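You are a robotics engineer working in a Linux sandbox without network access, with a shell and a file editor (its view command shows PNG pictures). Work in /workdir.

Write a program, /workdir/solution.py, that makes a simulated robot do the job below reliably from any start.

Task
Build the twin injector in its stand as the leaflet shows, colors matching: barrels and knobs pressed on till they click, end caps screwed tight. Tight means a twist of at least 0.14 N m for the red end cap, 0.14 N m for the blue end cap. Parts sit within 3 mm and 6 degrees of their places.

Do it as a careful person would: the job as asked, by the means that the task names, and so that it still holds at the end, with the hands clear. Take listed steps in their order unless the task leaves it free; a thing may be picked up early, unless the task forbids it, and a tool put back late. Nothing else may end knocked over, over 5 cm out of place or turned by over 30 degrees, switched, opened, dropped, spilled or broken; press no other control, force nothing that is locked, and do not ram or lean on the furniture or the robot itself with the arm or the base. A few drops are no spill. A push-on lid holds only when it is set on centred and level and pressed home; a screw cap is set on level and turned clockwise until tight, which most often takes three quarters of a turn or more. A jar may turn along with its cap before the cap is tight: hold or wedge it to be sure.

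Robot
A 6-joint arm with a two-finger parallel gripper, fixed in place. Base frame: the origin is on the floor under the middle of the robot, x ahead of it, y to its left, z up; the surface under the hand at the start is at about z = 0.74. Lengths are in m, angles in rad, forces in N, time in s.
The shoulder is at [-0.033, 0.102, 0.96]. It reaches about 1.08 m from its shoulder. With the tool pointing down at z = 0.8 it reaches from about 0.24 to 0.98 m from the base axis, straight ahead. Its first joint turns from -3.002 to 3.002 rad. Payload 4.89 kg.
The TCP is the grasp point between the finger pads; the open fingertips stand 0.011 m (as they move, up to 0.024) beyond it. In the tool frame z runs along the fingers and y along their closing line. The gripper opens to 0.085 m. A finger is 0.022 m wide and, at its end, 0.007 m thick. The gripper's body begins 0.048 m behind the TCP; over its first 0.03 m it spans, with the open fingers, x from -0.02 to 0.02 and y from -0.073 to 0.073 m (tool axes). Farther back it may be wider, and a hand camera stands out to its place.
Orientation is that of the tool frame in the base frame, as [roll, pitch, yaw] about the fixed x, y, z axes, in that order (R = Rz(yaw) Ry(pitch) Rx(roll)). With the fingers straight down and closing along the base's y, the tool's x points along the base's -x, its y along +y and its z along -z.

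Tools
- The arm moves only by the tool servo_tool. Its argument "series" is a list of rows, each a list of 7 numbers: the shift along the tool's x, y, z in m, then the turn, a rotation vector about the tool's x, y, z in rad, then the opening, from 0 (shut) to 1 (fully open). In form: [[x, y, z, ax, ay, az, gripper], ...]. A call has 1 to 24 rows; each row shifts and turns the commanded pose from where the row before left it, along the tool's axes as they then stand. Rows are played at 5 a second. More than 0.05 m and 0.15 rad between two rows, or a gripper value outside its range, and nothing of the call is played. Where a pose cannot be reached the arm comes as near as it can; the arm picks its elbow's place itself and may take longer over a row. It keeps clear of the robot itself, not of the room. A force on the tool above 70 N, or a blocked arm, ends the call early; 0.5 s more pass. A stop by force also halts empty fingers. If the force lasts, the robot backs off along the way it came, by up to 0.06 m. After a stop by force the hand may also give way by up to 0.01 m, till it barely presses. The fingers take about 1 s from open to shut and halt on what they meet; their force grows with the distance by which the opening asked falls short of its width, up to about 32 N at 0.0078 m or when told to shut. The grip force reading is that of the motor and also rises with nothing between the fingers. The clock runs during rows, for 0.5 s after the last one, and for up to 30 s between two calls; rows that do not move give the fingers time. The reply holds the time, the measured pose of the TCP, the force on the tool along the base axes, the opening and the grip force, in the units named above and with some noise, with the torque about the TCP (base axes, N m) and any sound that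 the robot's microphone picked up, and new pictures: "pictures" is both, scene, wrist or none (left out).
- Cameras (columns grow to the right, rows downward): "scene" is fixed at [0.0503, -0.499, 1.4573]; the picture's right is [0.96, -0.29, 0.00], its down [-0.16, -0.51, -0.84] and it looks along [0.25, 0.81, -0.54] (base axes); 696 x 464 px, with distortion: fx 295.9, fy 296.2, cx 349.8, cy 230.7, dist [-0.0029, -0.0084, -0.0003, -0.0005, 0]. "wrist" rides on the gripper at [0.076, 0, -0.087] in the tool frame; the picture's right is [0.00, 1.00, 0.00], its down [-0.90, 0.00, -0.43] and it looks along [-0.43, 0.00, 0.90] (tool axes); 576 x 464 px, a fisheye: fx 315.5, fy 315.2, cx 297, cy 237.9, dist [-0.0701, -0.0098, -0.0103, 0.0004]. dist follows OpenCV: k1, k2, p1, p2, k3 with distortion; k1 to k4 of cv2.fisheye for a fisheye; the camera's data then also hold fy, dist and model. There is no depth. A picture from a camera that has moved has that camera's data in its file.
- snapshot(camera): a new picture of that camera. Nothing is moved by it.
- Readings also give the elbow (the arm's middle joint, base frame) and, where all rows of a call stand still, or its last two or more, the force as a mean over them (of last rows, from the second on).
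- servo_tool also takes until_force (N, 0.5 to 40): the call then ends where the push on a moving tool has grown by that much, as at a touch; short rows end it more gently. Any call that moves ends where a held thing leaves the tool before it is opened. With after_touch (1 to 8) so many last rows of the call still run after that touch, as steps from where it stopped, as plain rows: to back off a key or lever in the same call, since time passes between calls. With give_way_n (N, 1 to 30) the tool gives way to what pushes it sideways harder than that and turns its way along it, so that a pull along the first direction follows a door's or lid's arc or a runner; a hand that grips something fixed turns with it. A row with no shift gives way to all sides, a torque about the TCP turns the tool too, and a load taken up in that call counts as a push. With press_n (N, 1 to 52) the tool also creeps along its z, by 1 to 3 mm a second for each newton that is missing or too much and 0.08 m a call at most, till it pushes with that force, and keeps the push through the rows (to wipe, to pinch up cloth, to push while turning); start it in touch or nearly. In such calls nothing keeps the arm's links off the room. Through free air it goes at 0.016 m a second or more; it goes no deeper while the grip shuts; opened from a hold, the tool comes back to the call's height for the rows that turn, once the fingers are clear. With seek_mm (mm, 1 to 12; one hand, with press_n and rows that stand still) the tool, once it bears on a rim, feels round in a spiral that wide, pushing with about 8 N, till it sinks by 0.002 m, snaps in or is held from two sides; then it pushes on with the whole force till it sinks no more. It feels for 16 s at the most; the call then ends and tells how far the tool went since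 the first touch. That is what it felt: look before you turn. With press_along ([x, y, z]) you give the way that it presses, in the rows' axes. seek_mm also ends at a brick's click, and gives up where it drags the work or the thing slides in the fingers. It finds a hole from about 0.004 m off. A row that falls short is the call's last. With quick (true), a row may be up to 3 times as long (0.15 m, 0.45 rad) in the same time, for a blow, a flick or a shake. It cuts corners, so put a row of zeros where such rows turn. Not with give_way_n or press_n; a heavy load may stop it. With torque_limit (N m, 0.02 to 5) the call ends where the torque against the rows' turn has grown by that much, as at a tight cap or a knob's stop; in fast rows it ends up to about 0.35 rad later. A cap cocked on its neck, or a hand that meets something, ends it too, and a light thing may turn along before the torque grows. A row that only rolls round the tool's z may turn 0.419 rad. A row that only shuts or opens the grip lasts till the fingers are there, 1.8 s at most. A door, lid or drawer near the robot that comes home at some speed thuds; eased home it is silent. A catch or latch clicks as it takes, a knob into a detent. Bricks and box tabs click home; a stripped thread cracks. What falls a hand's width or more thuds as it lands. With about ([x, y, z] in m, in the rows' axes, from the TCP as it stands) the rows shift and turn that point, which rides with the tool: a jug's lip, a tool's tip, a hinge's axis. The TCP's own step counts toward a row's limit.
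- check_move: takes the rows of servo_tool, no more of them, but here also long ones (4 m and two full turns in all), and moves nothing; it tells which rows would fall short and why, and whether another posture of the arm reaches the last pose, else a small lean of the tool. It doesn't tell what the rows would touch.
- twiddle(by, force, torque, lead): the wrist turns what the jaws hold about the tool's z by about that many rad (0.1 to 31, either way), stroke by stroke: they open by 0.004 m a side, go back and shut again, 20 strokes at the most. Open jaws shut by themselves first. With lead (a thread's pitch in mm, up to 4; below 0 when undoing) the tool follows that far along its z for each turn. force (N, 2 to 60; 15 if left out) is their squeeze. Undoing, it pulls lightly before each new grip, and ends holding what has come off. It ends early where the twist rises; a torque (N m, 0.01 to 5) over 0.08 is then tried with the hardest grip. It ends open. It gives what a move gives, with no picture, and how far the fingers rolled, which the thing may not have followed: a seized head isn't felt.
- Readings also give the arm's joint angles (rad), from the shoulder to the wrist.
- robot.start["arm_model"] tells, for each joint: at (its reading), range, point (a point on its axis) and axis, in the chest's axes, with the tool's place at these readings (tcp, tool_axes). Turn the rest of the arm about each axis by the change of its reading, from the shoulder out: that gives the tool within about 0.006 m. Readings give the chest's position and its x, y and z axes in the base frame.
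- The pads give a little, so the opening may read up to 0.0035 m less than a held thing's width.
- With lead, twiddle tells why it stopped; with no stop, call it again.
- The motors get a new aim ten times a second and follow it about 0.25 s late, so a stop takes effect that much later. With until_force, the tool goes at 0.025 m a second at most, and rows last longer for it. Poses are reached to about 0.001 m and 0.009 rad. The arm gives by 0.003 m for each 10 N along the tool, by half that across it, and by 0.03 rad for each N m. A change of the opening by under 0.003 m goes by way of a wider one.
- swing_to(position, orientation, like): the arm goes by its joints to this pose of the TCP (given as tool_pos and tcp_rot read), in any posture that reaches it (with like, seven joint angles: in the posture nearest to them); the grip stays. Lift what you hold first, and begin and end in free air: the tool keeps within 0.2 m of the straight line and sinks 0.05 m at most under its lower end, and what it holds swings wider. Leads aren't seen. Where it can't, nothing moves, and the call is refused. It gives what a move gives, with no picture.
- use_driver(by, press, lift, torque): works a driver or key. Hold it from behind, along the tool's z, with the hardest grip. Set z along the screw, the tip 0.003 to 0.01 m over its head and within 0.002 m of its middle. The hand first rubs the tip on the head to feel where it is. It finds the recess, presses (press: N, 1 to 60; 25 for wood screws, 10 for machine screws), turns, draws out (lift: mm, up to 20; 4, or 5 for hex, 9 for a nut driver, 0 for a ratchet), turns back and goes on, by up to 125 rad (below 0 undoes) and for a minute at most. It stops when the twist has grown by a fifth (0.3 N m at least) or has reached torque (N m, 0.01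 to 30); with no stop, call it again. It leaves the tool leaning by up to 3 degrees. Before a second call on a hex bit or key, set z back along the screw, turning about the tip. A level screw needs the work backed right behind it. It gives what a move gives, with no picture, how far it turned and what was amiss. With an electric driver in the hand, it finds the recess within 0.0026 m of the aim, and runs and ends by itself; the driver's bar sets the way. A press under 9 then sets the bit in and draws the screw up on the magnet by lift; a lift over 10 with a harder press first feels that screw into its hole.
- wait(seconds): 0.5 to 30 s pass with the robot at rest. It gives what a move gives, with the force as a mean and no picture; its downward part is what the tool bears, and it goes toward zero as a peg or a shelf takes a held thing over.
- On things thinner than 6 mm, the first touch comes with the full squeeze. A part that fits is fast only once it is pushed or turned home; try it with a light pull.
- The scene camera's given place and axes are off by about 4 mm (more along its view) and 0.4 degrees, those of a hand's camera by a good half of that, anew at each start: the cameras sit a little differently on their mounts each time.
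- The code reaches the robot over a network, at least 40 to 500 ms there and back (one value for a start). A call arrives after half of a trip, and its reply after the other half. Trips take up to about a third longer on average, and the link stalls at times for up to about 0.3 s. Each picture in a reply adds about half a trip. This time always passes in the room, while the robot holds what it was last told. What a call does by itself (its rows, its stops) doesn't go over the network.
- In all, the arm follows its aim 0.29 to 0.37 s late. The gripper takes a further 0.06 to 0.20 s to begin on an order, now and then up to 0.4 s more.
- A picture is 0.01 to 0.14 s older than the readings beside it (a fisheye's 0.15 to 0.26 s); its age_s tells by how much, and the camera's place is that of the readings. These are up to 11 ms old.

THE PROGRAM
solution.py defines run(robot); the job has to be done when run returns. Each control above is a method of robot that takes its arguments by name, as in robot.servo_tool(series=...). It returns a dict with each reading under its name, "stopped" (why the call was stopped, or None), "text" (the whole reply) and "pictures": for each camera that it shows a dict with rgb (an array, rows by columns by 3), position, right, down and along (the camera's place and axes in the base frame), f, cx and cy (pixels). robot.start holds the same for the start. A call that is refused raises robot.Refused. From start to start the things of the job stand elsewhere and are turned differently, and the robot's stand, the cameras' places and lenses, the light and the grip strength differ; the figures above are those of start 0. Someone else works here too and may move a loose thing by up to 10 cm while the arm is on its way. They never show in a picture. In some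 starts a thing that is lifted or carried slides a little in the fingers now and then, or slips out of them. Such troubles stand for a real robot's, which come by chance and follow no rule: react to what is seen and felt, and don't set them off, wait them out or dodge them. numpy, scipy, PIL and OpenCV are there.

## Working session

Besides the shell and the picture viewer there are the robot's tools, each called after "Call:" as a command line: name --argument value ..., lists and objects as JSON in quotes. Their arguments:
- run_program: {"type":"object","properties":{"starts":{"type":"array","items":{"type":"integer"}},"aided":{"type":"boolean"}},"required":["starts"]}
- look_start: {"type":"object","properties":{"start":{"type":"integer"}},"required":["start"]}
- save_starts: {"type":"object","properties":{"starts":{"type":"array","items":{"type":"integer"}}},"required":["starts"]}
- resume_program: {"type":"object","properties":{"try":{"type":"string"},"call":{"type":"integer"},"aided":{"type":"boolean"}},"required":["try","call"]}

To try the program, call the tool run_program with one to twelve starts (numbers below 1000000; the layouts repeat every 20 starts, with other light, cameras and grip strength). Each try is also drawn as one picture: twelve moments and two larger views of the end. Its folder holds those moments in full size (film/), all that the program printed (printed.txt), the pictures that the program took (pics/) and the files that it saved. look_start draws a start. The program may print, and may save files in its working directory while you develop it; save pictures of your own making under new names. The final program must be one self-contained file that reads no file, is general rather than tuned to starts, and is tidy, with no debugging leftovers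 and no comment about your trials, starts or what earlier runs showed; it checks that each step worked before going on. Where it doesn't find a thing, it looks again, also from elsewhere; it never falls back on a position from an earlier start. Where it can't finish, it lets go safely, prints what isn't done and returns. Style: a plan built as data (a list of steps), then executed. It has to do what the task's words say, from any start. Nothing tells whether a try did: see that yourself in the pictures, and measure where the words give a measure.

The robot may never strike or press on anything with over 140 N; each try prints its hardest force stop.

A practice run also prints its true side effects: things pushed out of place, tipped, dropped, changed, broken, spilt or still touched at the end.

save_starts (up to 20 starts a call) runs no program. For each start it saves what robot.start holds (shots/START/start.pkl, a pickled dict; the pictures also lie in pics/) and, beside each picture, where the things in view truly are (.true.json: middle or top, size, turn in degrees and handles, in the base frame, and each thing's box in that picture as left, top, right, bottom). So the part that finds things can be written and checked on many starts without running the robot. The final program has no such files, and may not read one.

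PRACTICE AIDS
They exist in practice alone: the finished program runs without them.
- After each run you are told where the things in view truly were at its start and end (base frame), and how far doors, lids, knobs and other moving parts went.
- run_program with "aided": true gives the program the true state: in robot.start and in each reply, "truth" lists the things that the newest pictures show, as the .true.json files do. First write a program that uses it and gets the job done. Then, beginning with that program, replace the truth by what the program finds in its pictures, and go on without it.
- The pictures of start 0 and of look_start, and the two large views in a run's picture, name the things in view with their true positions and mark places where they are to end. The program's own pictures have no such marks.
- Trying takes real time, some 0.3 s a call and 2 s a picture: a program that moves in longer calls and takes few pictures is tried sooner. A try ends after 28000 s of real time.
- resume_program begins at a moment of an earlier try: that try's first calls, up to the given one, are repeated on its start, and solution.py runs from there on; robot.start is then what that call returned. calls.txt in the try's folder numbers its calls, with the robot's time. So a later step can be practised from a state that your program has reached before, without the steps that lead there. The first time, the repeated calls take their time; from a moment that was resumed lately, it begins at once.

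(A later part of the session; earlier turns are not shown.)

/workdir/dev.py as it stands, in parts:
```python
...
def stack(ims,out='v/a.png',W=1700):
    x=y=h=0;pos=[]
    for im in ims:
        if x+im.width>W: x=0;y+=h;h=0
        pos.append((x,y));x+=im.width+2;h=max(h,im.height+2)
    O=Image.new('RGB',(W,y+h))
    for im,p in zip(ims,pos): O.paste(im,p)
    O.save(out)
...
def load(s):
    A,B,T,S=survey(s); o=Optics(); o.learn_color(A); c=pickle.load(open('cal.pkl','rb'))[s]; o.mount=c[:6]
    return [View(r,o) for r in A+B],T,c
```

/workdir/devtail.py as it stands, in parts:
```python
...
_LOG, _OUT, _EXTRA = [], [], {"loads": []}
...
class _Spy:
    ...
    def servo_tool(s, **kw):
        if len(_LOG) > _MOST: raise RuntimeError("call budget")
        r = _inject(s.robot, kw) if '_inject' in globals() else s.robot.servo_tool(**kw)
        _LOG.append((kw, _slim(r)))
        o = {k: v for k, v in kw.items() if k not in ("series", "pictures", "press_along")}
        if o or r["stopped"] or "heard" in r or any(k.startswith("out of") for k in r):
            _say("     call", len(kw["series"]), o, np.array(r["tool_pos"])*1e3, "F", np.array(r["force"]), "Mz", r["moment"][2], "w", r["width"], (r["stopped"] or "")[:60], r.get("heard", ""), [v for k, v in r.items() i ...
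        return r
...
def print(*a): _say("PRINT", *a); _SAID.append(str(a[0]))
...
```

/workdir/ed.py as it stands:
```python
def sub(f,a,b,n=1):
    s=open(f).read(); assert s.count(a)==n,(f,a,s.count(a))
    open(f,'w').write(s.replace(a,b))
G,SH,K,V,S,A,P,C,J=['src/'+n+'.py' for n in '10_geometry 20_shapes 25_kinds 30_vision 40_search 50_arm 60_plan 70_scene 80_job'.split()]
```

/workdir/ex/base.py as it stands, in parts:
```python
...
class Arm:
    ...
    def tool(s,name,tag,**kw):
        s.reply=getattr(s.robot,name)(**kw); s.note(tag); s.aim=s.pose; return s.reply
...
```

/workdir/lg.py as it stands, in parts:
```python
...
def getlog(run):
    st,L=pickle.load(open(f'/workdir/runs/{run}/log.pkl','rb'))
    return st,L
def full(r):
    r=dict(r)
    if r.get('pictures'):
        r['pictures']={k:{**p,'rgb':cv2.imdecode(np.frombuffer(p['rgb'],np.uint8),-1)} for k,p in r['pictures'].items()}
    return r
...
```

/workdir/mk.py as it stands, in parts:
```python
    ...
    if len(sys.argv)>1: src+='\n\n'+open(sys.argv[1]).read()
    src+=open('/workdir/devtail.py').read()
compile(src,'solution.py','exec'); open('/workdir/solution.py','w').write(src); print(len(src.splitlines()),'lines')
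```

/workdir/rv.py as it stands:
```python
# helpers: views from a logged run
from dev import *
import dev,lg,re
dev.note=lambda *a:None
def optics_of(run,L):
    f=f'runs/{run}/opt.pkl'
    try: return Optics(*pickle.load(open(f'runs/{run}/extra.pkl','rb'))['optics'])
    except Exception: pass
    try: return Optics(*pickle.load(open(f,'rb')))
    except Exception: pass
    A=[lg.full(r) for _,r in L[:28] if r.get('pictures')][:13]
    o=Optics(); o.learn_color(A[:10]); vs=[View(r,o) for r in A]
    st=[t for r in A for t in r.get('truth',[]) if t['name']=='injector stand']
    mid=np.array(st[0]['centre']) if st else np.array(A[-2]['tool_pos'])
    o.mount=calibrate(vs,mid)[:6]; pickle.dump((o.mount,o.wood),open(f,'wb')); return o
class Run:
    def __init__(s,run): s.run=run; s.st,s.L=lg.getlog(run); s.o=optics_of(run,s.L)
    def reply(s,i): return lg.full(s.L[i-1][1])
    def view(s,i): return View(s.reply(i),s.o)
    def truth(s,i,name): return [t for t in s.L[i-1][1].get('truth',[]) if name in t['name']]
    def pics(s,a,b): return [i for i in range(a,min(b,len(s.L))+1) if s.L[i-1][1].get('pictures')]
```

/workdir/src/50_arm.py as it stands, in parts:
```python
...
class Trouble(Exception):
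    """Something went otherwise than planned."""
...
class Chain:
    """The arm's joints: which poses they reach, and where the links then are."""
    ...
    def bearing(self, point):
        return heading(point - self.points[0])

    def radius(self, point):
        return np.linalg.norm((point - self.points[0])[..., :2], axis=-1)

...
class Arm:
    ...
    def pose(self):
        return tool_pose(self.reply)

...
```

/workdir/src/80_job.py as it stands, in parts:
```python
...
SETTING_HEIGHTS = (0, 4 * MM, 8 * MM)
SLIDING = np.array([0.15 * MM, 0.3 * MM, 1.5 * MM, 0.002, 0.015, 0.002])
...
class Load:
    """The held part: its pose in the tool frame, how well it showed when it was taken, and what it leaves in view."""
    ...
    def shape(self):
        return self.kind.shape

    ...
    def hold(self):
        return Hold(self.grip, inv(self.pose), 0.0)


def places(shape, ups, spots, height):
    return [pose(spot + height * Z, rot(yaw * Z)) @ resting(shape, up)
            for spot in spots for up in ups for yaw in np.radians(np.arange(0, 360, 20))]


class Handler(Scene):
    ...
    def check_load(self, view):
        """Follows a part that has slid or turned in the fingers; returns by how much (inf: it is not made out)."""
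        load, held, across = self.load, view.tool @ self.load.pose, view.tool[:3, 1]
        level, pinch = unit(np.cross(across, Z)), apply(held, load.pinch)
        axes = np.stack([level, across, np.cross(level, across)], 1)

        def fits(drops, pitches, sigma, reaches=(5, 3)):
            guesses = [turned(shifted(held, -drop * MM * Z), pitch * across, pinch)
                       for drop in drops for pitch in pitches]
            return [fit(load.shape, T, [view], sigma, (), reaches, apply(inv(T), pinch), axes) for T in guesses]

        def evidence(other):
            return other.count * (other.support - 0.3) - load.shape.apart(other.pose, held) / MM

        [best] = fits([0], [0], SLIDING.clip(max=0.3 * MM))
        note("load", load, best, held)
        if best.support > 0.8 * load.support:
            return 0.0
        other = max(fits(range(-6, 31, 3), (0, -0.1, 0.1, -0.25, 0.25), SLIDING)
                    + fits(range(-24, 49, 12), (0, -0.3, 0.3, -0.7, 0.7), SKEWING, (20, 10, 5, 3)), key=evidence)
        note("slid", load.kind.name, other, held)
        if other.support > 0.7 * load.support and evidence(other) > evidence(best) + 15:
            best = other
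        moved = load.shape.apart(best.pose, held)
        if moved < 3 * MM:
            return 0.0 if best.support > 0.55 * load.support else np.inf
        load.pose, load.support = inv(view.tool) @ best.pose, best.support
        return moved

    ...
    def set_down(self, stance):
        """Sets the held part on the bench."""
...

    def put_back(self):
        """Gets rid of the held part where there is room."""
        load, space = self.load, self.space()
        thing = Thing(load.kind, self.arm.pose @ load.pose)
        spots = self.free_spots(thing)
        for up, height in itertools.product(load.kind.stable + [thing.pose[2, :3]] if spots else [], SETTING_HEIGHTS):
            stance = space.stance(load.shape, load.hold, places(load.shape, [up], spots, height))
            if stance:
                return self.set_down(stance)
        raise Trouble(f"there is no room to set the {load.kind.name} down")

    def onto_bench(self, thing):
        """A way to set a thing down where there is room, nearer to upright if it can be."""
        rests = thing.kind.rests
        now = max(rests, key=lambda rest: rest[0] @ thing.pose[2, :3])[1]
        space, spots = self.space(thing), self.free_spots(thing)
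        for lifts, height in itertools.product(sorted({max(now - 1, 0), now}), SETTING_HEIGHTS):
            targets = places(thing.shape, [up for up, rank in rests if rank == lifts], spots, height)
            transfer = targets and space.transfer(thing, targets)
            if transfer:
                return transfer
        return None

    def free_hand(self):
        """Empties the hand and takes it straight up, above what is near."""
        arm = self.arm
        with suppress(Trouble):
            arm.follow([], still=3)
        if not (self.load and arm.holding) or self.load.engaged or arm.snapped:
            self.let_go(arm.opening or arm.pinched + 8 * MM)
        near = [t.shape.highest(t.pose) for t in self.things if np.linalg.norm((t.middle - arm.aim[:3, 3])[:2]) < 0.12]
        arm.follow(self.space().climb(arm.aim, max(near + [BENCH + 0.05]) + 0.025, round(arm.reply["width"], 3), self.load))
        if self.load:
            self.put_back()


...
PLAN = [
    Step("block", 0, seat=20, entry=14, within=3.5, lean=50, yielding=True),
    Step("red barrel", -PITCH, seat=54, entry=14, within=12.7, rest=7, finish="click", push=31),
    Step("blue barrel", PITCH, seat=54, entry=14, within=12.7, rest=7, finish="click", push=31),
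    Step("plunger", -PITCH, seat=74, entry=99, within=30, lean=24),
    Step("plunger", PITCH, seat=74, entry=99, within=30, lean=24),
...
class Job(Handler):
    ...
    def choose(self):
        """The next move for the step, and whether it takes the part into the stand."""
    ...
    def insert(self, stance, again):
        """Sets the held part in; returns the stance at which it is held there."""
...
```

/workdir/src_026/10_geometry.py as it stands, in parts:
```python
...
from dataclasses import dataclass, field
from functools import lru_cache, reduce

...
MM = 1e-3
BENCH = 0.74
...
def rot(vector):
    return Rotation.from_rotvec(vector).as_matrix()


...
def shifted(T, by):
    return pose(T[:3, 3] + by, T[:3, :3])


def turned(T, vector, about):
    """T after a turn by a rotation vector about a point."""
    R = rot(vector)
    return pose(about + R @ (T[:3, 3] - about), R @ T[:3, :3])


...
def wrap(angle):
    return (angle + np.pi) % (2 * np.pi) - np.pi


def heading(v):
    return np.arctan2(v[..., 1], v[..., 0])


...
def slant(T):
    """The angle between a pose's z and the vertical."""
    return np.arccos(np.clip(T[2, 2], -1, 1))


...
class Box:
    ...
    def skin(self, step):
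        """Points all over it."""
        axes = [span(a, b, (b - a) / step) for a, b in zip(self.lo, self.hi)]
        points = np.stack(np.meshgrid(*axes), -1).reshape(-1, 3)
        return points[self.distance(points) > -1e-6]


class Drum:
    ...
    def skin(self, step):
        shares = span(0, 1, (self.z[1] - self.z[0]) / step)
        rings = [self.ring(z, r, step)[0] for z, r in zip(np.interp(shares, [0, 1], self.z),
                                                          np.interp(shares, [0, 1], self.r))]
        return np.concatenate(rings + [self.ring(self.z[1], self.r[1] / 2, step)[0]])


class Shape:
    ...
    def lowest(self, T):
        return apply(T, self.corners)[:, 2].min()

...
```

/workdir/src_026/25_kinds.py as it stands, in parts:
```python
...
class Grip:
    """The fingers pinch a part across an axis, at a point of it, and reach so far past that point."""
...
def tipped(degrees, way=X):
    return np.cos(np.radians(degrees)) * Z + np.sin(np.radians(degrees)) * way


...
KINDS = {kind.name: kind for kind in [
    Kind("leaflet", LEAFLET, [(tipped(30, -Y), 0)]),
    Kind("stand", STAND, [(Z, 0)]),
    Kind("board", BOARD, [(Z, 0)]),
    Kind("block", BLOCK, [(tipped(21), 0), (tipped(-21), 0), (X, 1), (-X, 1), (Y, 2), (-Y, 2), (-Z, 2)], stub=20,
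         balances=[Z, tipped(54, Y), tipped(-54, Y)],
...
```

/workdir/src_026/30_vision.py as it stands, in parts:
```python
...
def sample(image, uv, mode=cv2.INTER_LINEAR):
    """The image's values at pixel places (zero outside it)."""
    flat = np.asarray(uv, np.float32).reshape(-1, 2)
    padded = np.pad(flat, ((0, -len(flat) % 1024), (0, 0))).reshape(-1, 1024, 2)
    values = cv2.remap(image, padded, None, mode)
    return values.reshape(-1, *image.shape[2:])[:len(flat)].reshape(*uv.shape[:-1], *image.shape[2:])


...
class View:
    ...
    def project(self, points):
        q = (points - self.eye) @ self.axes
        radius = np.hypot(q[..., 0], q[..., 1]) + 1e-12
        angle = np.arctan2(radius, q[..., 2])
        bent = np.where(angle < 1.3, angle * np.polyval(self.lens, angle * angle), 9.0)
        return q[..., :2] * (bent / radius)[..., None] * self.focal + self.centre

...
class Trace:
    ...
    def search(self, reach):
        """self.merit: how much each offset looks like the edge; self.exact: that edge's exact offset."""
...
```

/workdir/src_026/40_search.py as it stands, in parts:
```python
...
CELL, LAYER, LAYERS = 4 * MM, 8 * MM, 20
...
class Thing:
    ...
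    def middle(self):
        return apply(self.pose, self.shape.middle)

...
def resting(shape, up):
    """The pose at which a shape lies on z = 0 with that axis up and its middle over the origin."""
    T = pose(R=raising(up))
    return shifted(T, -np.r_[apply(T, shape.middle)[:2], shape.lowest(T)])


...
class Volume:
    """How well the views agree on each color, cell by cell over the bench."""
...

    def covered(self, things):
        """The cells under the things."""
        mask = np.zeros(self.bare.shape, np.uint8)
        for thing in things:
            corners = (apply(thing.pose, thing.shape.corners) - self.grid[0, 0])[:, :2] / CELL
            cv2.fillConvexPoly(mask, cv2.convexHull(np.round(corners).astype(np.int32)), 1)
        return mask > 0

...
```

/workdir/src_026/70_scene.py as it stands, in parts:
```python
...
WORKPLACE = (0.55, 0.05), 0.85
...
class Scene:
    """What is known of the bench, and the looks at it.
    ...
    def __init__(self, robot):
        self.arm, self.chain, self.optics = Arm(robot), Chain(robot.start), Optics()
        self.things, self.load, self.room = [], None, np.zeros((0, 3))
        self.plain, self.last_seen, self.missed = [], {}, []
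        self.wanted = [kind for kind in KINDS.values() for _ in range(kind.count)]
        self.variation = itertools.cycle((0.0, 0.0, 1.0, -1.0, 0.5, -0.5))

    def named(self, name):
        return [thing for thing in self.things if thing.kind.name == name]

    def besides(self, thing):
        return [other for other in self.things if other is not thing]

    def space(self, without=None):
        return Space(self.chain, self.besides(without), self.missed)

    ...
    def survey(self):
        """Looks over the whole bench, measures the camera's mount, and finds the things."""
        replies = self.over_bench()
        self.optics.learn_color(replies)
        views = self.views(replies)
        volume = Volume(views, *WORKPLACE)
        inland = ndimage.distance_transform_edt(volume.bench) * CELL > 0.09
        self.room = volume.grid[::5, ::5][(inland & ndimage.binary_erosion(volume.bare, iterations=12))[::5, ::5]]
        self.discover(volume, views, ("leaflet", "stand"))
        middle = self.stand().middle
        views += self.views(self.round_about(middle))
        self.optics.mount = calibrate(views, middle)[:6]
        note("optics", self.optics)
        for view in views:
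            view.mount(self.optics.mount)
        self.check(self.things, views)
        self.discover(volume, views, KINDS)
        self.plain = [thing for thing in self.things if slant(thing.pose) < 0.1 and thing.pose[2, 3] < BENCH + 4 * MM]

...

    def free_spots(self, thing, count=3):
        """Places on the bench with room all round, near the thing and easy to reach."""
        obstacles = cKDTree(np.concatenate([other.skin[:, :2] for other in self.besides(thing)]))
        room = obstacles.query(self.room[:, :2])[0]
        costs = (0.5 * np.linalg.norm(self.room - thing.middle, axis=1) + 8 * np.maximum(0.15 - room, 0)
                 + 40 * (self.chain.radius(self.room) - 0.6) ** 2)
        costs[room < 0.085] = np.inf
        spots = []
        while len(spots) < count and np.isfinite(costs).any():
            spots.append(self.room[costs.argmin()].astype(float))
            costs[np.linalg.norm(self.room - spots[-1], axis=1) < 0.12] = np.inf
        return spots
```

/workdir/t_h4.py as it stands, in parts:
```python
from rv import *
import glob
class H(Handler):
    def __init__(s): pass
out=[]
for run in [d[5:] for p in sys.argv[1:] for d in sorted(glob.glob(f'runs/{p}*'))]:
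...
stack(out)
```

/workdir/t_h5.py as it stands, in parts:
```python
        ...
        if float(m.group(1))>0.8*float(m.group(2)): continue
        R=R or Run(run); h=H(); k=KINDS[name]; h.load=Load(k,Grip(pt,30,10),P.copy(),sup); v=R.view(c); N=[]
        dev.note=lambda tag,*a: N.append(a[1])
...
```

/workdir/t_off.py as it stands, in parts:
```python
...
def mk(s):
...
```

```bash
cd /workdir && cat > t_roll.py <<'E'
import glob,re,numpy as np,lg,pickle
TN={'block':'blending block','red cap':'red end cap','blue cap':'blue end cap'}
rows=[]
for d in sorted(glob.glob('runs/02[0-7]_start*')):
    run=d[5:]
    try: notes=open(d+'/notes.txt').read()
    except Exception: continue
    if 'left the fingers' not in notes: continue
    st,L=lg.getlog(run); lines=notes.split('\n'); part=None
    for k,l in enumerate(lines):
        m=re.search(r'== transfer (.*?) (final|BENCH)',l)
        if m: part=m.group(1); how=m.group(2)
        m=re.match(r'\[(\d+)\] PRINT.*left the fingers',l)
        if m and part and ('barrel' in part or 'knob' in part):
            c=int(m.group(1)); p=np.array(L[c-1][1]['tool_pos'])*1e3; inj='DROP' in ' '.join(lines[k-3:k])
            res='?'
            for l2 in lines[k+1:]:
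                m2=re.search(r'found (?:close )?%s \[([^\]]*)\] t([\d.]+)'%part,l2)
                if m2: q=np.array(m2.group(1).split(),float); res=f"{np.linalg.norm((q-p)[:2]):.0f} t{m2.group(2)}"; break
                if 'not in sight' in l2: res='LOST'; break
            rows.append((part.split()[-1],p[2]-740,run,c,how,'inj' if inj else 'real',res))
for r in sorted(rows): print(r[0],round(r[1]),*r[2:])
E
timeout 500 python3 t_roll.py
```

```text
barrel 99 025_start41 758 BENCH real 88 t90.0
barrel 169 025_start41 873 final inj 2 t0.0
barrel 170 022_start19 43 final real 458 t0.0
barrel 170 025_start45 242 final inj 1 t0.0
barrel 171 025_start40 613 final inj 1 t0.0
barrel 171 025_start45 212 final real 1 t0.0
barrel 171 025_start40 580 final inj 1 t0.0
barrel 171 025_start45 257 final inj 0 t0.0
barrel 173 027_start47 50 BENCH real LOST
barrel 176 025_start40 596 final inj 1 t0.0
barrel 178 025_start41 739 final inj 49 t90.0
barrel 183 023_start37 170 final real 160 t0.0
barrel 188 023_start25 70 final inj 2 t0.0
barrel 192 025_start45 227 final inj 1 t0.0
barrel 193 023_start23 65 final inj 18 t90.0
barrel 193 025_start41 857 final inj 2 t0.0
barrel 193 025_start43 571 final inj 148 t89.4
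barrel 194 025_start43 627 final inj 158 t90.0
barrel 194 020_start10 389 final real 4 t90.0
barrel 195 023_start37 92 final real 65 t119.2
barrel 198 025_start43 662 final inj 1 t0.0
barrel 213 023_start29 91 final inj 24 t90.0
barrel 235 023_start29 44 final inj 1 t0.0
barrel 282 025_start43 598 BENCH real 114 t90.0
barrel 340 020_start12 134 final real LOST
knob 77 025_start43 136 final inj 128 t180.0
knob 80 025_start43 243 BENCH real 144 t0.0
knob 82 025_start45 328 BENCH real 126 t0.0
knob 97 025_start45 274 final inj 167 t0.0
knob 99 025_start40 528 final inj 126 t180.0
knob 122 025_start40 490 final inj 1 t0.0
knob 148 025_start40 510 final inj 0 t0.0
knob 198 026_start54 321 final real 224 t0.0
knob 217 025_start45 348 final inj 181 t0.0
knob 230 025_start41 531 final inj 423 t0.0
knob 268 025_start43 266 final inj 22 t60.0
knob 280 023_start28 317 final inj 336 t90.0
knob 280 023_start22 383 final inj 34 t0.0
knob 281 025_start45 296 final inj 345 t180.0
knob 282 025_start43 193 final inj 321 t180.0
knob 282 023_start26 386 final inj 123 t90.0
```

```bash
cd /workdir && cat > t_ev.py <<'E'
import glob,re,collections
for d in sorted(glob.glob('runs/01[5-9]_start*')+glob.glob('runs/02*_start*')):
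    try: lines=open(d+'/notes.txt').read().split('\n')
    except Exception: continue
    part=None; ev=[]; n=0
    for k,l in enumerate(lines):
        m=re.search(r'== transfer (.*?) (final|BENCH)',l)
        if m: part=m.group(1).split()[-1]+('*' if m.group(2)=='BENCH' else ''); n+=1
        if 'left the fingers' in l and 'PRINT' in l and 'DROP' not in ' '.join(lines[k-3:k]): ev.append(f"{part}@{n}")
    if ev: print(d[5:],n,*ev)
E
python3 t_ev.py; ls runs | cut -c1-3 | uniq -c | tr '\n' ' '; df -h /workdir | tail -1
```

```text
020_start1 19 plunger@5 plunger*@9
020_start10 15 barrel@7
020_start12 4 barrel@4
022_start19 12 barrel@2
023_start21 13 block@2
023_start25 13 plunger@5 yoke@10
023_start26 14 yoke@8
023_start31 13 block@1 yoke@10
023_start37 21 barrel@3 barrel@6 plunger@12
025_start40 60 cap@20 cap@48 plunger@50 plunger*@51 plunger*@52
025_start41 53 cap*@10 barrel*@34 cap*@50
025_start43 42 knob*@14 block*@20 barrel*@37
025_start45 44 block*@3 barrel@12 knob*@19 plunger@30 cap@39
026_start54 12 block@1 plunger@6 knob@11
027_start47 2 barrel*@2
027_start54 12 plunger@4
027_start56 20 block@1 block*@2
      1 002       1 003       1 004       2 005       1 006       1 007      10 008      10 009       1 010       1 011       1 012       1 013       1 014       1 015       1 016       1 017       2 018      12 019      12 020       1 021      12 022      12 023       6 024       4 025      10 026       4 027 /dev/vda        252G  7.4G   74G  10% /
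```

```bash
cd /workdir && cat > /tmp/e1.py <<'E'
from ed import *
sub(S,'''    def covered(self, things):''','''    def room(self):
        """Spots in the wide bare stretches of the bench, and how far each is from its edge."""
        wide = ndimage.distance_transform_edt(self.bare) * CELL > 0.05
        labels, _ = ndimage.label(wide)
        areas = np.bincount(labels[wide])
        spots = self.grid[::4, ::4][(areas[labels] > 0.1 * areas.max())[::4, ::4]].astype(float)
        edges = ConvexHull(spots[:, :2]).equations
        return spots, 0.05 - (spots[:, :2] @ edges[:, :2].T + edges[:, 2]).max(1)

    def covered(self, things):''')
sub(C,'''        inland = ndimage.distance_transform_edt(volume.bench) * CELL > 0.09
        self.room = volume.grid[::5, ::5][(inland & ndimage.binary_erosion(volume.bare, iterations=12))[::5, ::5]]
''','''        self.room = volume.room()
''')
sub(C,'''        self.things, self.load, self.room = [], None, np.zeros((0, 3))
''','''        self.things, self.load, self.room = [], None, None
''')
s=open(C).read()
a=s.index('    def free_spots(')
s=s[:a]+'''    def free_spots(self, thing, count=3):
        """Places on the bench with room all round: far from its edge, easy to reach and near the thing."""
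        places, inland = self.room
        obstacles = cKDTree(np.concatenate([other.skin[:, :2] for other in self.besides(thing)]))
        room = obstacles.query(places[:, :2])[0]
        costs = (0.5 * np.linalg.norm(places - thing.middle, axis=1) + 20 * (self.chain.radius(places) - 0.62) ** 2
                 + 8 * np.maximum(0.15 - room, 0) + 8 * np.maximum(0.25 - inland, 0))
        costs[(room < 0.085) | (inland < 0.12)] = np.inf
        spots = []
        while len(spots) < count and np.isfinite(costs).any():
            spots.append(places[costs.argmin()])
            costs[np.linalg.norm(places - spots[-1], axis=1) < 0.08] = np.inf
        return spots
'''
open(C,'w').write(s)
sub(J,'''def places(shape, ups, spots, height):
    return [pose(spot + height * Z, rot(yaw * Z)) @ resting(shape, up)
            for spot in spots for up in ups for yaw in np.radians(np.arange(0, 360, 20))]
''','''def rested(shape, ups, spot):
    """Poses of a shape at a spot: with any of these axes up, and facing every way."""
    return [pose(spot, rot(yaw * Z)) @ resting(shape, up) for up in ups for yaw in np.radians(np.arange(0, 360, 20))]
''')
sub(J,'''        spots = self.free_spots(thing)
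        for up, height in itertools.product(load.kind.stable + [thing.pose[2, :3]] if spots else [], SETTING_HEIGHTS):
            stance = space.stance(load.shape, load.hold, places(load.shape, [up], spots, height))
''','''        ups = load.kind.stable + [thing.pose[2, :3]]
        for up, height, spot in itertools.product(ups, SETTING_HEIGHTS, self.free_spots(thing)):
            stance = space.stance(load.shape, load.hold, rested(load.shape, [up], spot + height * Z))
''')
sub(J,'''        space, spots = self.space(thing), self.free_spots(thing)
        for lifts, height in itertools.product(sorted({max(now - 1, 0), now}), SETTING_HEIGHTS):
            targets = places(thing.shape, [up for up, rank in rests if rank == lifts], spots, height)
            transfer = targets and space.transfer(thing, targets)
''','''        space, spots = self.space(thing), self.free_spots(thing)
        for lifts, height, spot in itertools.product(sorted({max(now - 1, 0), now}), SETTING_HEIGHTS, spots):
            ups = [up for up, rank in rests if rank == lifts]
            transfer = space.transfer(thing, rested(thing.shape, ups, spot + height * Z))
''')
sub(J,'''        axes = np.stack([level, across, np.cross(level, across)], 1)

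        def fits(drops, pitches, sigma, reaches=(5, 3)):
            guesses = [turned(shifted(held, -drop * MM * Z), pitch * across, pinch)
                       for drop in drops for pitch in pitches]
''','''        axes = np.stack([level, across, np.cross(level, across)], 1)
        was_up = view.tool[:3, :3] @ load.view.tool[2, :3]
        ups = [Z] if was_up[2] > 0.95 else [Z, was_up]

        def fits(drops, pitches, sigma, reaches=(5, 3)):
            guesses = [turned(shifted(held, -drop * MM * up), pitch * across, pinch)
                       for up in ups for drop in drops for pitch in pitches]
''')
sub(J,'''        [best] = fits([0], [0], SLIDING.clip(max=0.3 * MM))
''','''        best = fits([0], [0], SLIDING.clip(max=0.3 * MM))[0]
''')
sub(J,'range(-24, 49, 12)','range(-24, 61, 12)')
sub('devtail.py','''        if len(_LOG) > _MOST: raise RuntimeError("call budget")
''','''        if len(_LOG) > _MOST or _LOG and _LOG[-1][1]["time_s"] > 2.7 * _MOST: raise RuntimeError("call budget")
''')
for f in ('t_h4.py','t_h5.py'):
    s=open(f).read().replace("h.load=Load(k,Grip(pt,30,10),P.copy(),sup);","g=max(i for i in R.pics(1,c-1) if R.L[i-1][0]['series'][-1][6]==0 and len(R.L[i-1][0]['series'])==2 and R.L[i-2][0]['series'][-1][6]>0); h.load=Load(k,Grip(pt,30,10),P.copy(),sup,R.view(g));")
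    open(f,'w').write(s)
E
python3 /tmp/e1.py; cat > t_room.py <<'E'
from rv import *
ims=[]
for run in sys.argv[1:]:
    r=Run(run); ex=pickle.load(open(f'runs/{run}/extra.pkl','rb')); V=[r.view(i) for i in ex['disc'][0]['calls']]
    vol=Volume(V,*WORKPLACE)
    tot=np.zeros(vol.bare.shape+(3,)); w=np.full(vol.bare.shape,1e-6)
    for v in V:
        uv=v.project(vol.grid); d=np.linalg.norm(vol.grid-v.eye,axis=-1); k=sample(v.clear,uv,cv2.INTER_NEAREST)/d**4
        tot+=sample(v.rgb,uv)*k[...,None]; w+=k
    im=(tot/w[...,None]).astype(np.uint8)
    sc=Scene.__new__(Scene); sc.chain=Chain(r.st); sc.room=vol.room()
    d=ex['disc'][1]; sc.things=[Thing(KINDS[n],P) for n,P in d['things']+d['found']]
    px=lambda p: tuple(int(c) for c in np.round((p-vol.grid[0,0])[:2]/CELL))
    for p,i in zip(*sc.room): cv2.circle(im,px(p),0,(0,255,0) if i>0.25 else (0,120,255) if i>0.12 else (255,0,0),-1)
    for n,col in (('red barrel',(255,0,0)),('knob',(0,0,0))):
        for k,p in enumerate(sc.free_spots(sc.named(n)[0])): cv2.circle(im,px(p),6-2*k if col[0] else 5-2*k,col,1)
    im=Image.fromarray(im[::-1]); ImageDraw.Draw(im).text((2,2),run,fill=(255,255,0)); ims.append(im)
stack(ims,W=1712)
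E
export OMP_NUM_THREADS=1 OPENBLAS_NUM_THREADS=1; rm -f v/*.png; python3 t_room.py 027_start56 027_start57 027_start47 026_start46 026_start48 026_start49 026_start50 026_start52 026_start53 026_start54 026_start55 026_start51 & python3 t_h5.py 027; wait
```

```text
027 54 121 lunger o0.87 | 0.67 n295 a1 e- | 0.89 n291 a1 e- -> 0
027 56 93 block o0.74 | 0.23 n108 a0 e- | 0.51 n77 a16 e- -> inf
027 56 97 block o0.74 | 0.03 n109 a0 e- | 0.27 n127 a4 e- -> inf
027 57 48 barrel o0.78 | 0.60 n192 a0 e- | 0.71 n195 a2 e- -> 0
```

View /workdir/v/a.png

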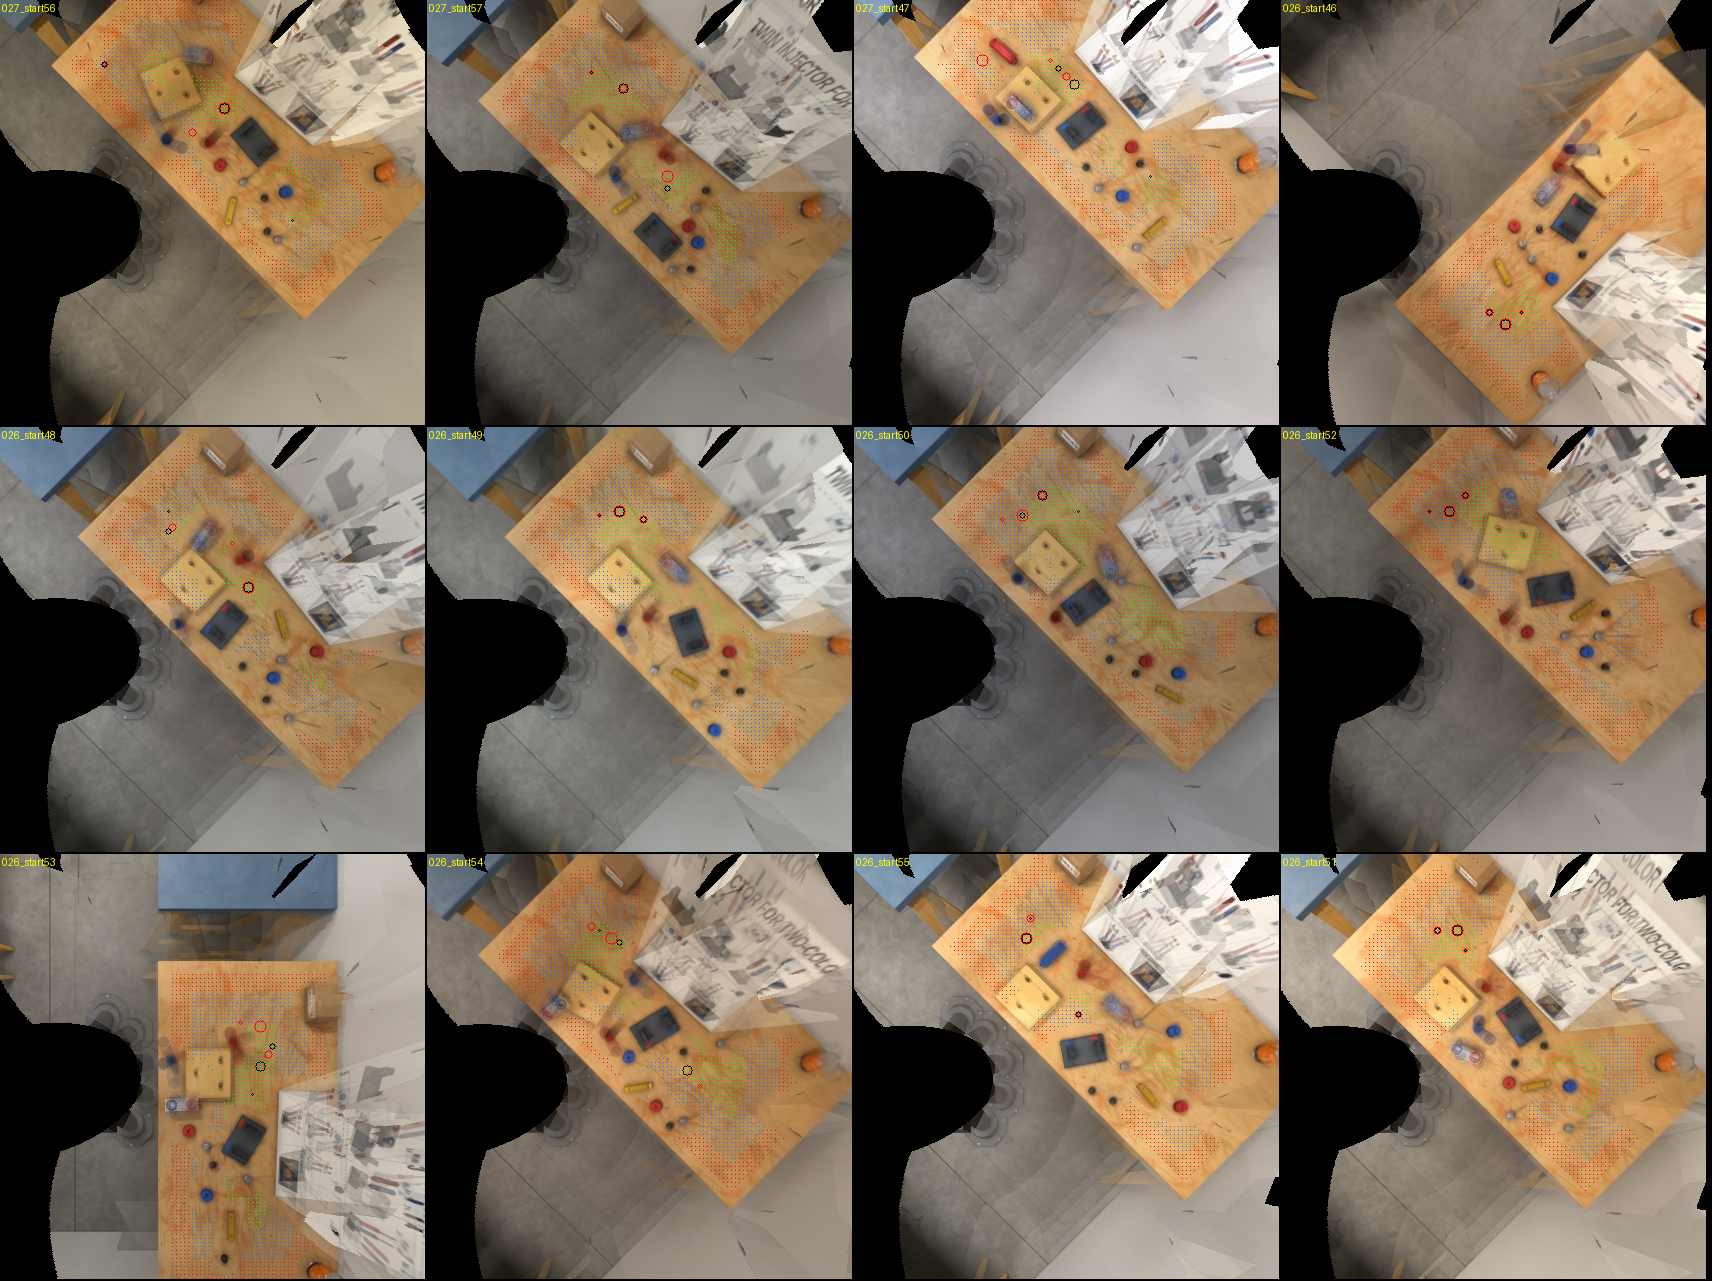

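```bash
cd /workdir && cat > /tmp/e1.py <<'E'
from ed import *
s=open(C).read()
a=s.index('    def free_spots(')
s=s[:a]+'''    def free_spots(self, thing):
        """A few places with room all round, and their costs: low if far from the edge, easy to reach and near by."""
        places, inland = self.room
        obstacles = cKDTree(np.concatenate([other.skin[:, :2] for other in self.besides(thing)]))
        room = obstacles.query(places[:, :2])[0]
        costs = (0.5 * np.linalg.norm(places - thing.middle, axis=1) + 20 * (self.chain.radius(places) - 0.62) ** 2
                 + 8 * np.maximum(0.17 - room, 0) + 8 * np.maximum(0.25 - inland, 0))
        costs[(room < 0.085) | (inland < 0.12)] = np.inf
        spots = []
        while len(spots) < 3 and np.isfinite(costs).any():
            spots.append((places[costs.argmin()], costs.min()))
            costs[np.linalg.norm(places - spots[-1][0], axis=1) < 0.1] = np.inf
        return spots
'''
open(C,'w').write(s)
s=open(J).read()
a=s.index('    def put_back('); b=s.index('    def free_hand(')
s=s[:a]+'''    def on_free_spot(self, thing, choices, plan):
        """The best that plan makes of a free spot, for the first choice of axes to point up that allows any."""
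        spots = self.free_spots(thing)
        for ups, height in itertools.product(choices, SETTING_HEIGHTS):
            ways = [(plan(rested(thing.shape, ups, spot + height * Z)), cost) for spot, cost in spots]
            ways = [(way.cost + cost, way) for way, cost in ways if way]
            if ways:
                return min(ways, key=lambda option: option[0])[1]
        return None

    def put_back(self):
        """Gets rid of the held part where there is room."""
        load = self.load
        thing = Thing(load.kind, self.arm.pose @ load.pose)
        choices = [[up] for up in load.kind.stable + [thing.pose[2, :3]]]
        stance = self.on_free_spot(thing, choices, partial(self.space().stance, load.shape, load.hold))
        if not stance:
            raise Trouble(f"there is no room to set the {load.kind.name} down")
        self.set_down(stance)

    def onto_bench(self, thing):
        """A way to set a thing down where there is room, nearer to upright if it can be."""
        rests = thing.kind.rests
        now = max(rests, key=lambda rest: rest[0] @ thing.pose[2, :3])[1]
        choices = [[up for up, lifts in rests if lifts == left] for left in sorted({max(now - 1, 0), now})]
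        return self.on_free_spot(thing, choices, partial(self.space(thing).transfer, thing))

'''+s[b:]
open(J,'w').write(s)
sub(G,'from functools import lru_cache, reduce','from functools import lru_cache, partial, reduce')
E
python3 /tmp/e1.py; cat t_rest.py; cat t_off.py
```

```text
# every rest of every kind at a free spot: how the planner gets it in
from t_off import *
s=int(sys.argv[1]); names=sys.argv[2:]
for step in PLAN:
    if step.part not in names or (step.x>0 and KINDS[step.part].count>1): 
        continue
    kind=KINDS[step.part]
    for ri,(up,lifts) in enumerate((u,0) for u in [*kind.stable,*kind.leans]):
      res=[]
      for yaw in (0.3,1.9,3.4):
        j,S=mk(s); j.step=step; th=j.named(step.part)[0]; j.things=[t for t in j.things if t is th or t.kind is not kind]
        th.pose=pose(j.free_spots(th)[0],rot(yaw*Z))@resting(kind.shape,up); out=[]; t0=time.time()
        for it in range(4):
            try: tr,final=j.choose()
            except Trouble as e: out.append('FAIL'); break
            src,dst=tr.source.part@tr.hold.tool,tr.target.part@tr.hold.tool
            out.append(f"{tr.hold.grip.point[0] or tr.hold.grip.point[2]}{'yz'[tr.hold.grip.across-1]} l{180-np.degrees(slant(src)):.0f}/{180-np.degrees(slant(dst)):.0f}"+('' if final else '>'))
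            if final: break
            th.pose=tr.target.part
        res.append(' '.join(out)+f' {time.time()-t0:.0f}s')
      print(step.part,np.round(up,2),' | '.join(res),flush=True)
from dev import *
import dev
dev.note=lambda *a:None
class R:
    def __init__(s,st): s.start=st
def mk(s):
    A,B,T,S=survey(s); j=Job(R(S)); K,bare,bench,grid=pickle.load(open(f'lay/{s}.pkl','rb'))
    for n,P in K:
        if n=='knob': P=pose([*apply(P,KNOB.middle)[:2],BENCH])
        j.things.append(Thing(KINDS[n],P,True))
    inland = ndimage.distance_transform_edt(bench) * CELL > 0.09
    j.room = grid[::5, ::5][(inland & ndimage.binary_erosion(bare, iterations=12))[::5, ::5]]
    j.wanted=[]
    return j,S
if __name__=='__main__':
  for s in map(int,sys.argv[1:]):
    j,S=mk(s); out=[]; t0=time.time(); cur=j.arm.aim
    for step in PLAN:
        j.step=step
        for it in range(4):
            t1=time.time()
            try: tr,final=j.choose()
            except Trouble as e: out.append(f'{step.part}:FAIL'); final=None; break
            src,dst=tr.source.part@tr.hold.tool,tr.target.part@tr.hold.tool
            sp=j.space(tr.thing); load=Load(tr.thing.kind,tr.hold.grip,inv(tr.hold.tool)); w=round(load.width,3); rt=''; tc=time.time()-t1
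            try:
                j.space().route(cur,shifted(src,tr.source.rise*Z),tr.source.opening,None,OVER_ALL)
                goal=shifted(dst,tr.target.rise*Z); t1=time.time()
                if final:
                    load.view=View({**S,'width':load.width},j.optics).past(load); keep=j.things; j.things=j.besides(tr.thing); j.load=load; j.arm.aim=src
                    st=sp.stance(load.shape,load.hold,j.seats(),j.seat()[2,3]+step.entry*MM,np.radians(step.lean+15))
                    over=shifted(st.part@tr.hold.tool,(step.entry*MM+HOP)*Z); goal=j.beside(over); j.things=keep; j.load=None
                    rt=f"b{np.linalg.norm((goal-over)[:3,3])*100:.0f} v{load.view.sees(apply(load.view.tool@inv(goal),j.stand().skin)).mean()*100:.0f}"
                legs=sp.route(shifted(src,tr.source.rise*Z),goal,w,load,0)
                rt+=f" n{sum(map(len,legs))} z{(load.shape.lowest(legs[0][-1]@load.pose)-BENCH)*100:.0f} {time.time()-t1:.1f}s"
            except Trouble: rt+='NOROUTE'
            cur=shifted(dst,tr.target.rise*Z)
            ls,ld=180-np.degrees(slant(src)),180-np.degrees(slant(dst))
            out.append(f"{step.part[:1]+step.part[-3:]}{'' if final else '>B'}[{f'l{ls:.0f}/{ld:.0f} ' if ls+ld>3 else ''}{rt}]")
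            if final: break
            tr.thing.pose=tr.target.part
        if final is None: break
        tr.thing.pose=j.seat(); j.fast=True; assert j.done()
    print(s,f'{time.time()-t0:.0f}s',' '.join(out),flush=True)
```

```bash
cd /workdir && python3 - <<'E'
from ed import *
sub('t_off.py','''    inland = ndimage.distance_transform_edt(bench) * CELL > 0.09
    j.room = grid[::5, ::5][(inland & ndimage.binary_erosion(bare, iterations=12))[::5, ::5]]
''','''    v=Volume.__new__(Volume); v.bare,v.grid=bare,grid; j.room=v.room()
''')
sub('t_rest.py','j.free_spots(th)[0]','j.free_spots(th)[0][0]')
E
cat > t_spot.py <<'E'
# a lying part where it stood at first: does the planner get it in, and through which spots
from t_off import *
for s in map(int,sys.argv[1:]):
  res=[]; t0=time.time()
  for k,up in ((1,X),(3,tipped(94.7)),(5,-Z),(8,-Z),(0,-Z)):
    step=PLAN[k]; kind=KINDS[step.part]
    j,S=mk(s); j.step=step; th=j.named(step.part)[0]; j.things=[t for t in j.things if t is th or t.kind is not kind]
    j.things=[t for t in j.things if t is th or t.kind.name not in [p.part for p in PLAN[:k]]]
    th.pose=pose(j.free_spots(th)[1][0],rot((s+k)*Z))@resting(kind.shape,up); out=[]
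    for it in range(5):
        try: tr,final=j.choose()
        except Trouble as e: out.append('FAIL'); break
        if final: out.append('ok'); break
        th.pose=tr.target.part; p,inl=j.room; i=np.linalg.norm(p[:,:2]-th.middle[:2],axis=1).argmin()
        out.append(f"r{j.chain.radius(th.middle)*100:.0f}e{inl[i]*100:.0f}c{tr.target.cost:.1f}")
    res.append(step.part[-3:]+' '+' '.join(out))
  print(s,f'{time.time()-t0:.0f}s',' | '.join(res),flush=True)
E
export OMP_NUM_THREADS=1 OPENBLAS_NUM_THREADS=1; timeout 560 python3 t_spot.py 0 1 2 3 4 5 6 7 8 9 > /tmp/a1.txt 2>&1 & timeout 560 python3 t_spot.py 10 11 12 13 14 15 16 17 18 19 > /tmp/a2.txt 2>&1; wait; cat /tmp/a1.txt /tmp/a2.txt
```

```text
0 43s rel r73e26c1.2 ok | ger r73e26c1.9 ok | cap r73e26c1.2 r73e26c1.2 ok | nob r73e26c0.8 r73e26c0.0 r73e26c0.0 r73e26c0.0 r73e26c0.0 | ock r72e24c1.2 r73e26c0.8 ok
1 53s rel r74e25c1.9 ok | ger r74e25c1.9 ok | cap r74e25c1.2 r74e25c1.2 ok | nob r64e32c0.7 r64e32c0.0 r64e32c0.0 r64e32c0.0 r64e32c0.0 | ock r74e25c1.2 r74e25c1.3 ok
2 38s rel r75e25c0.7 ok | ger r75e25c1.2 ok | cap r62e25c1.2 r62e25c1.2 ok | nob r62e25c0.7 r75e25c0.0 r75e25c0.0 r75e25c0.0 r75e25c0.0 | ock r75e25c1.2 r75e25c1.3 ok
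3 60s rel r76e25c0.0 r76e25c1.9 ok | ger r76e25c1.2 ok | cap r76e25c1.2 r76e25c1.2 ok | nob r72e33c0.8 r79e24c0.0 r79e24c0.0 r79e24c0.0 r79e24c0.0 | ock r76e25c1.2 r76e25c1.3 ok
4 41s rel r62e24c1.9 ok | ger r71e25c1.9 ok | cap r71e25c1.2 r71e25c1.2 ok | nob r71e25c0.7 r71e25c0.0 r71e25c0.0 r71e25c0.0 r71e25c0.0 | ock r62e24c1.2 ok
5 37s rel r69e25c0.7 ok | ger r70e28c1.2 ok | cap r70e28c1.2 r69e25c1.2 ok | nob r71e23c0.7 r71e23c0.0 r71e23c0.0 r71e23c0.0 r71e23c0.0 | ock r69e25c1.2 r69e25c0.8 ok
6 22s rel r69e25c0.7 ok | ger r69e25c1.2 ok | cap r69e25c1.2 r69e25c1.2 ok | nob r63e31c0.7 r63e31c0.0 r63e31c0.0 r63e31c0.0 r63e31c0.0 | ock r69e25c1.2 r69e25c0.5 ok
7 30s rel r69e18c1.2 ok | ger r69e18c1.2 ok | cap r69e18c1.2 r69e18c1.2 ok | nob r71e25c0.7 r71e25c0.0 r71e25c0.0 r71e25c0.0 r71e25c0.0 | ock r77e28c1.9 ok
8 38s rel r74e25c1.9 ok | ger r74e25c1.2 ok | cap r74e25c1.2 r74e25c1.2 ok | nob r74e25c0.8 r74e25c0.0 r74e25c0.0 r74e25c0.0 r74e25c0.0 | ock r74e25c1.2 r74e25c0.8 ok
9 40s rel r72e25c1.9 ok | ger r72e25c1.2 ok | cap r72e25c1.2 r72e25c1.2 ok | nob r72e25c0.7 r72e25c0.0 r72e25c0.0 r72e25c0.0 r72e25c0.0 | ock r72e25c1.2 r72e25c0.8 ok
10 44s rel r77e25c1.9 ok | ger r77e25c1.2 ok | cap r77e25c1.2 r77e25c1.2 ok | nob r77e25c0.8 r77e25c0.0 r77e25c0.0 r77e25c0.0 r77e25c0.0 | ock r77e25c1.2 r77e25c1.3 ok
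11 39s rel r70e25c0.7 ok | ger r70e25c1.2 ok | cap r70e25c1.2 r70e25c1.2 ok | nob r74e31c0.8 r74e31c0.0 r74e31c0.0 r74e31c0.0 r74e31c0.0 | ock r70e25c1.2 r70e25c0.8 ok
12 60s rel r63e22c0.7 ok | ger r63e22c1.2 ok | cap r63e22c1.2 r63e22c1.2 ok | nob r63e22c0.8 r63e22c0.0 r63e22c0.0 r63e22c0.0 r63e22c0.0 | ock r63e22c1.2 r63e22c0.3 r63e22c0.2 r63e22c0.2 r63e22c0.2
13 38s rel r74e26c0.7 ok | ger r73e26c1.9 ok | cap r73e26c1.2 r73e26c1.2 ok | nob r73e26c0.8 r73e26c0.0 r73e26c0.0 r73e26c0.0 r73e26c0.0 | ock r73e26c1.2 ok
14 43s rel r73e25c1.9 ok | ger r70e27c1.9 ok | cap r70e27c1.2 r70e27c1.2 ok | nob r68e25c0.8 r68e25c0.0 r68e25c0.0 r68e25c0.0 r68e25c0.0 | ock r70e27c1.2 r70e27c1.3 ok
15 36s rel r65e25c1.2 ok | ger r71e25c1.2 ok | cap r71e25c1.2 r71e25c1.2 ok | nob r66e29c0.7 r66e29c0.0 r66e29c0.0 r66e29c0.0 r66e29c0.0 | ock r65e25c1.2 r65e25c0.3 ok
16 31s rel r71e33c1.2 ok | ger r71e33c1.2 ok | cap r71e33c1.2 r71e33c1.2 ok | nob r75e23c0.8 r76e24c0.0 r76e24c0.0 r76e24c0.0 r76e24c0.0 | ock r64e14c1.2 ok
17 41s rel r63e32c1.9 ok | ger r70e25c1.2 ok | cap r70e25c1.2 r70e25c1.2 ok | nob r59e30c0.7 r59e30c0.0 r59e30c0.0 r59e30c0.0 r59e30c0.0 | ock r70e25c1.2 r70e25c0.8 ok
18 39s rel r70e19c1.9 ok | ger r70e19c1.9 ok | cap r70e19c1.2 r70e19c1.2 ok | nob r70e19c0.7 r70e19c0.0 r70e19c0.0 r70e19c0.0 r70e19c0.0 | ock r70e19c1.2 r70e19c0.5 ok
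19 168s rel r63e25c0.7 ok | ger r63e25c1.2 ok | cap r63e25c1.2 r63e25c1.2 ok | nob r76e25c0.8 r76e25c0.0 r76e25c0.0 r76e25c0.0 r76e25c0.0 | ock r74e25c1.2 r74e25c0.0 r74e25c0.0 r74e25c0.0 r74e25c0.0
```

```bash
cd /workdir && cat > /tmp/t1.py <<'E'
import sys; sys.path.insert(0,'/workdir')
from t_off import *
for s,k,up in ((17,8,-Z),(12,0,-Z),(19,0,-Z)):
    step=PLAN[k]; kind=KINDS[step.part]
    j,S=mk(s); j.step=step; th=j.named(step.part)[0]; j.things=[t for t in j.things if t is th or t.kind is not kind]
    j.things=[t for t in j.things if t is th or t.kind.name not in [p.part for p in PLAN[:k]]]
    th.pose=pose(j.free_spots(th)[1][0],rot((s+k)*Z))@resting(kind.shape,up)
    for it in range(3):
        tr,final=j.choose(); src,dst=tr.source.part@tr.hold.tool,tr.target.part@tr.hold.tool
        print(s,step.part,final,'up',th.pose[2,:3],'->',tr.target.part[2,:3],'lean',180-np.degrees(slant(src)),180-np.degrees(slant(dst)),'z',kind.shape.lowest(tr.target.part)-BENCH,'at',tr.target.part[:2,3],'dir',np.degrees(wrap(heading(dst[:3,2])-j.chain.bearing(dst[:3,3]))))
        if final: break
        th.pose=tr.target.part
E
export OMP_NUM_THREADS=1 OPENBLAS_NUM_THREADS=1; python3 /tmp/t1.py; timeout 300 python3 t_rest.py 17 knob
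```

```text
17 knob False up [-0.  0. -1.] -> [ 0.97  0.   -0.24] lean 37.50007980101316 38.500000000121474 z 9.536743172944284e-09 at [0.62 0.21] dir 159.81850977906188
17 knob False up [ 0.97  0.   -0.24] -> [ 0.97  0.   -0.24] lean 1.000000000121247 1.000000000121247 z 9.536743172944284e-09 at [0.62 0.21] dir 159.4032951880243
17 knob False up [ 0.97  0.   -0.24] -> [ 0.97  0.   -0.24] lean 1.000000000121247 1.000000000121247 z 9.536743172944284e-09 at [0.62 0.21] dir 159.4032951880243
12 block False up [-0.  0. -1.] -> [1. 0. 0.] lean 45.00008103207011 45.00000000008998 z 9.536743172944284e-09 at [0.34 0.54] dir -22.245549694425897
12 block False up [1. 0. 0.] -> [0.36 0.   0.93] lean 44.99999999990999 23.999999999909306 z 9.536743172944284e-09 at [0.35 0.55] dir -22.106207050700878
12 block False up [0.36 0.   0.93] -> [0.36 0.   0.93] lean 21.000000000090637 21.000000000090637 z 9.536743172944284e-09 at [0.35 0.55] dir 158.06346752160073
19 block False up [-0.  0. -1.] -> [1. 0. 0.] lean 45.00008103207011 45.00000000008998 z 9.536743172944284e-09 at [0.43 0.61] dir -17.927714482428975
19 block False up [1. 0. 0.] -> [1. 0. 0.] lean 0.0 0.0 z 9.536743172944284e-09 at [0.43 0.61] dir -17.62184429054516
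19 block False up [1. 0. 0.] -> [1. 0. 0.] lean 0.0 0.0 z 9.536743172944284e-09 at [0.43 0.61] dir -17.62184429054516
knob [0. 0. 1.] 10.5y l0/0 0s | 10.5y l0/0 0s | 10.5y l0/0 0s
knob [0.99 0.   0.16] 10.5y l51/30 0s | 10.5y l51/30 0s | 10.5y l37/45> 10.5y l0/0 2s
knob [ 0.97  0.   -0.24] 10.5y l1/1> 10.5y l1/1> 10.5y l1/1> 10.5y l1/1> 6s | 10.5y l1/1> 10.5y l1/1> 10.5y l1/1> 10.5y l1/1> 5s | 10.5y l1/1> 10.5y l1/1> 10.5y l1/1> 10.5y l1/1> 5s
knob [-0. -0. -1.] 10.5y l38/39> 10.5y l1/1> 10.5y l1/1> 10.5y l1/1> 7s | 10.5y l38/39> 10.5y l1/1> 10.5y l1/1> 10.5y l1/1> 7s | 10.5y l37/39> 10.5y l1/1> 10.5y l1/1> 10.5y l1/1> 6s
knob [0.86 0.   0.52] 10.5y l29/30 1s | 10.5y l29/30 0s | 10.5y l29/30 0s
```

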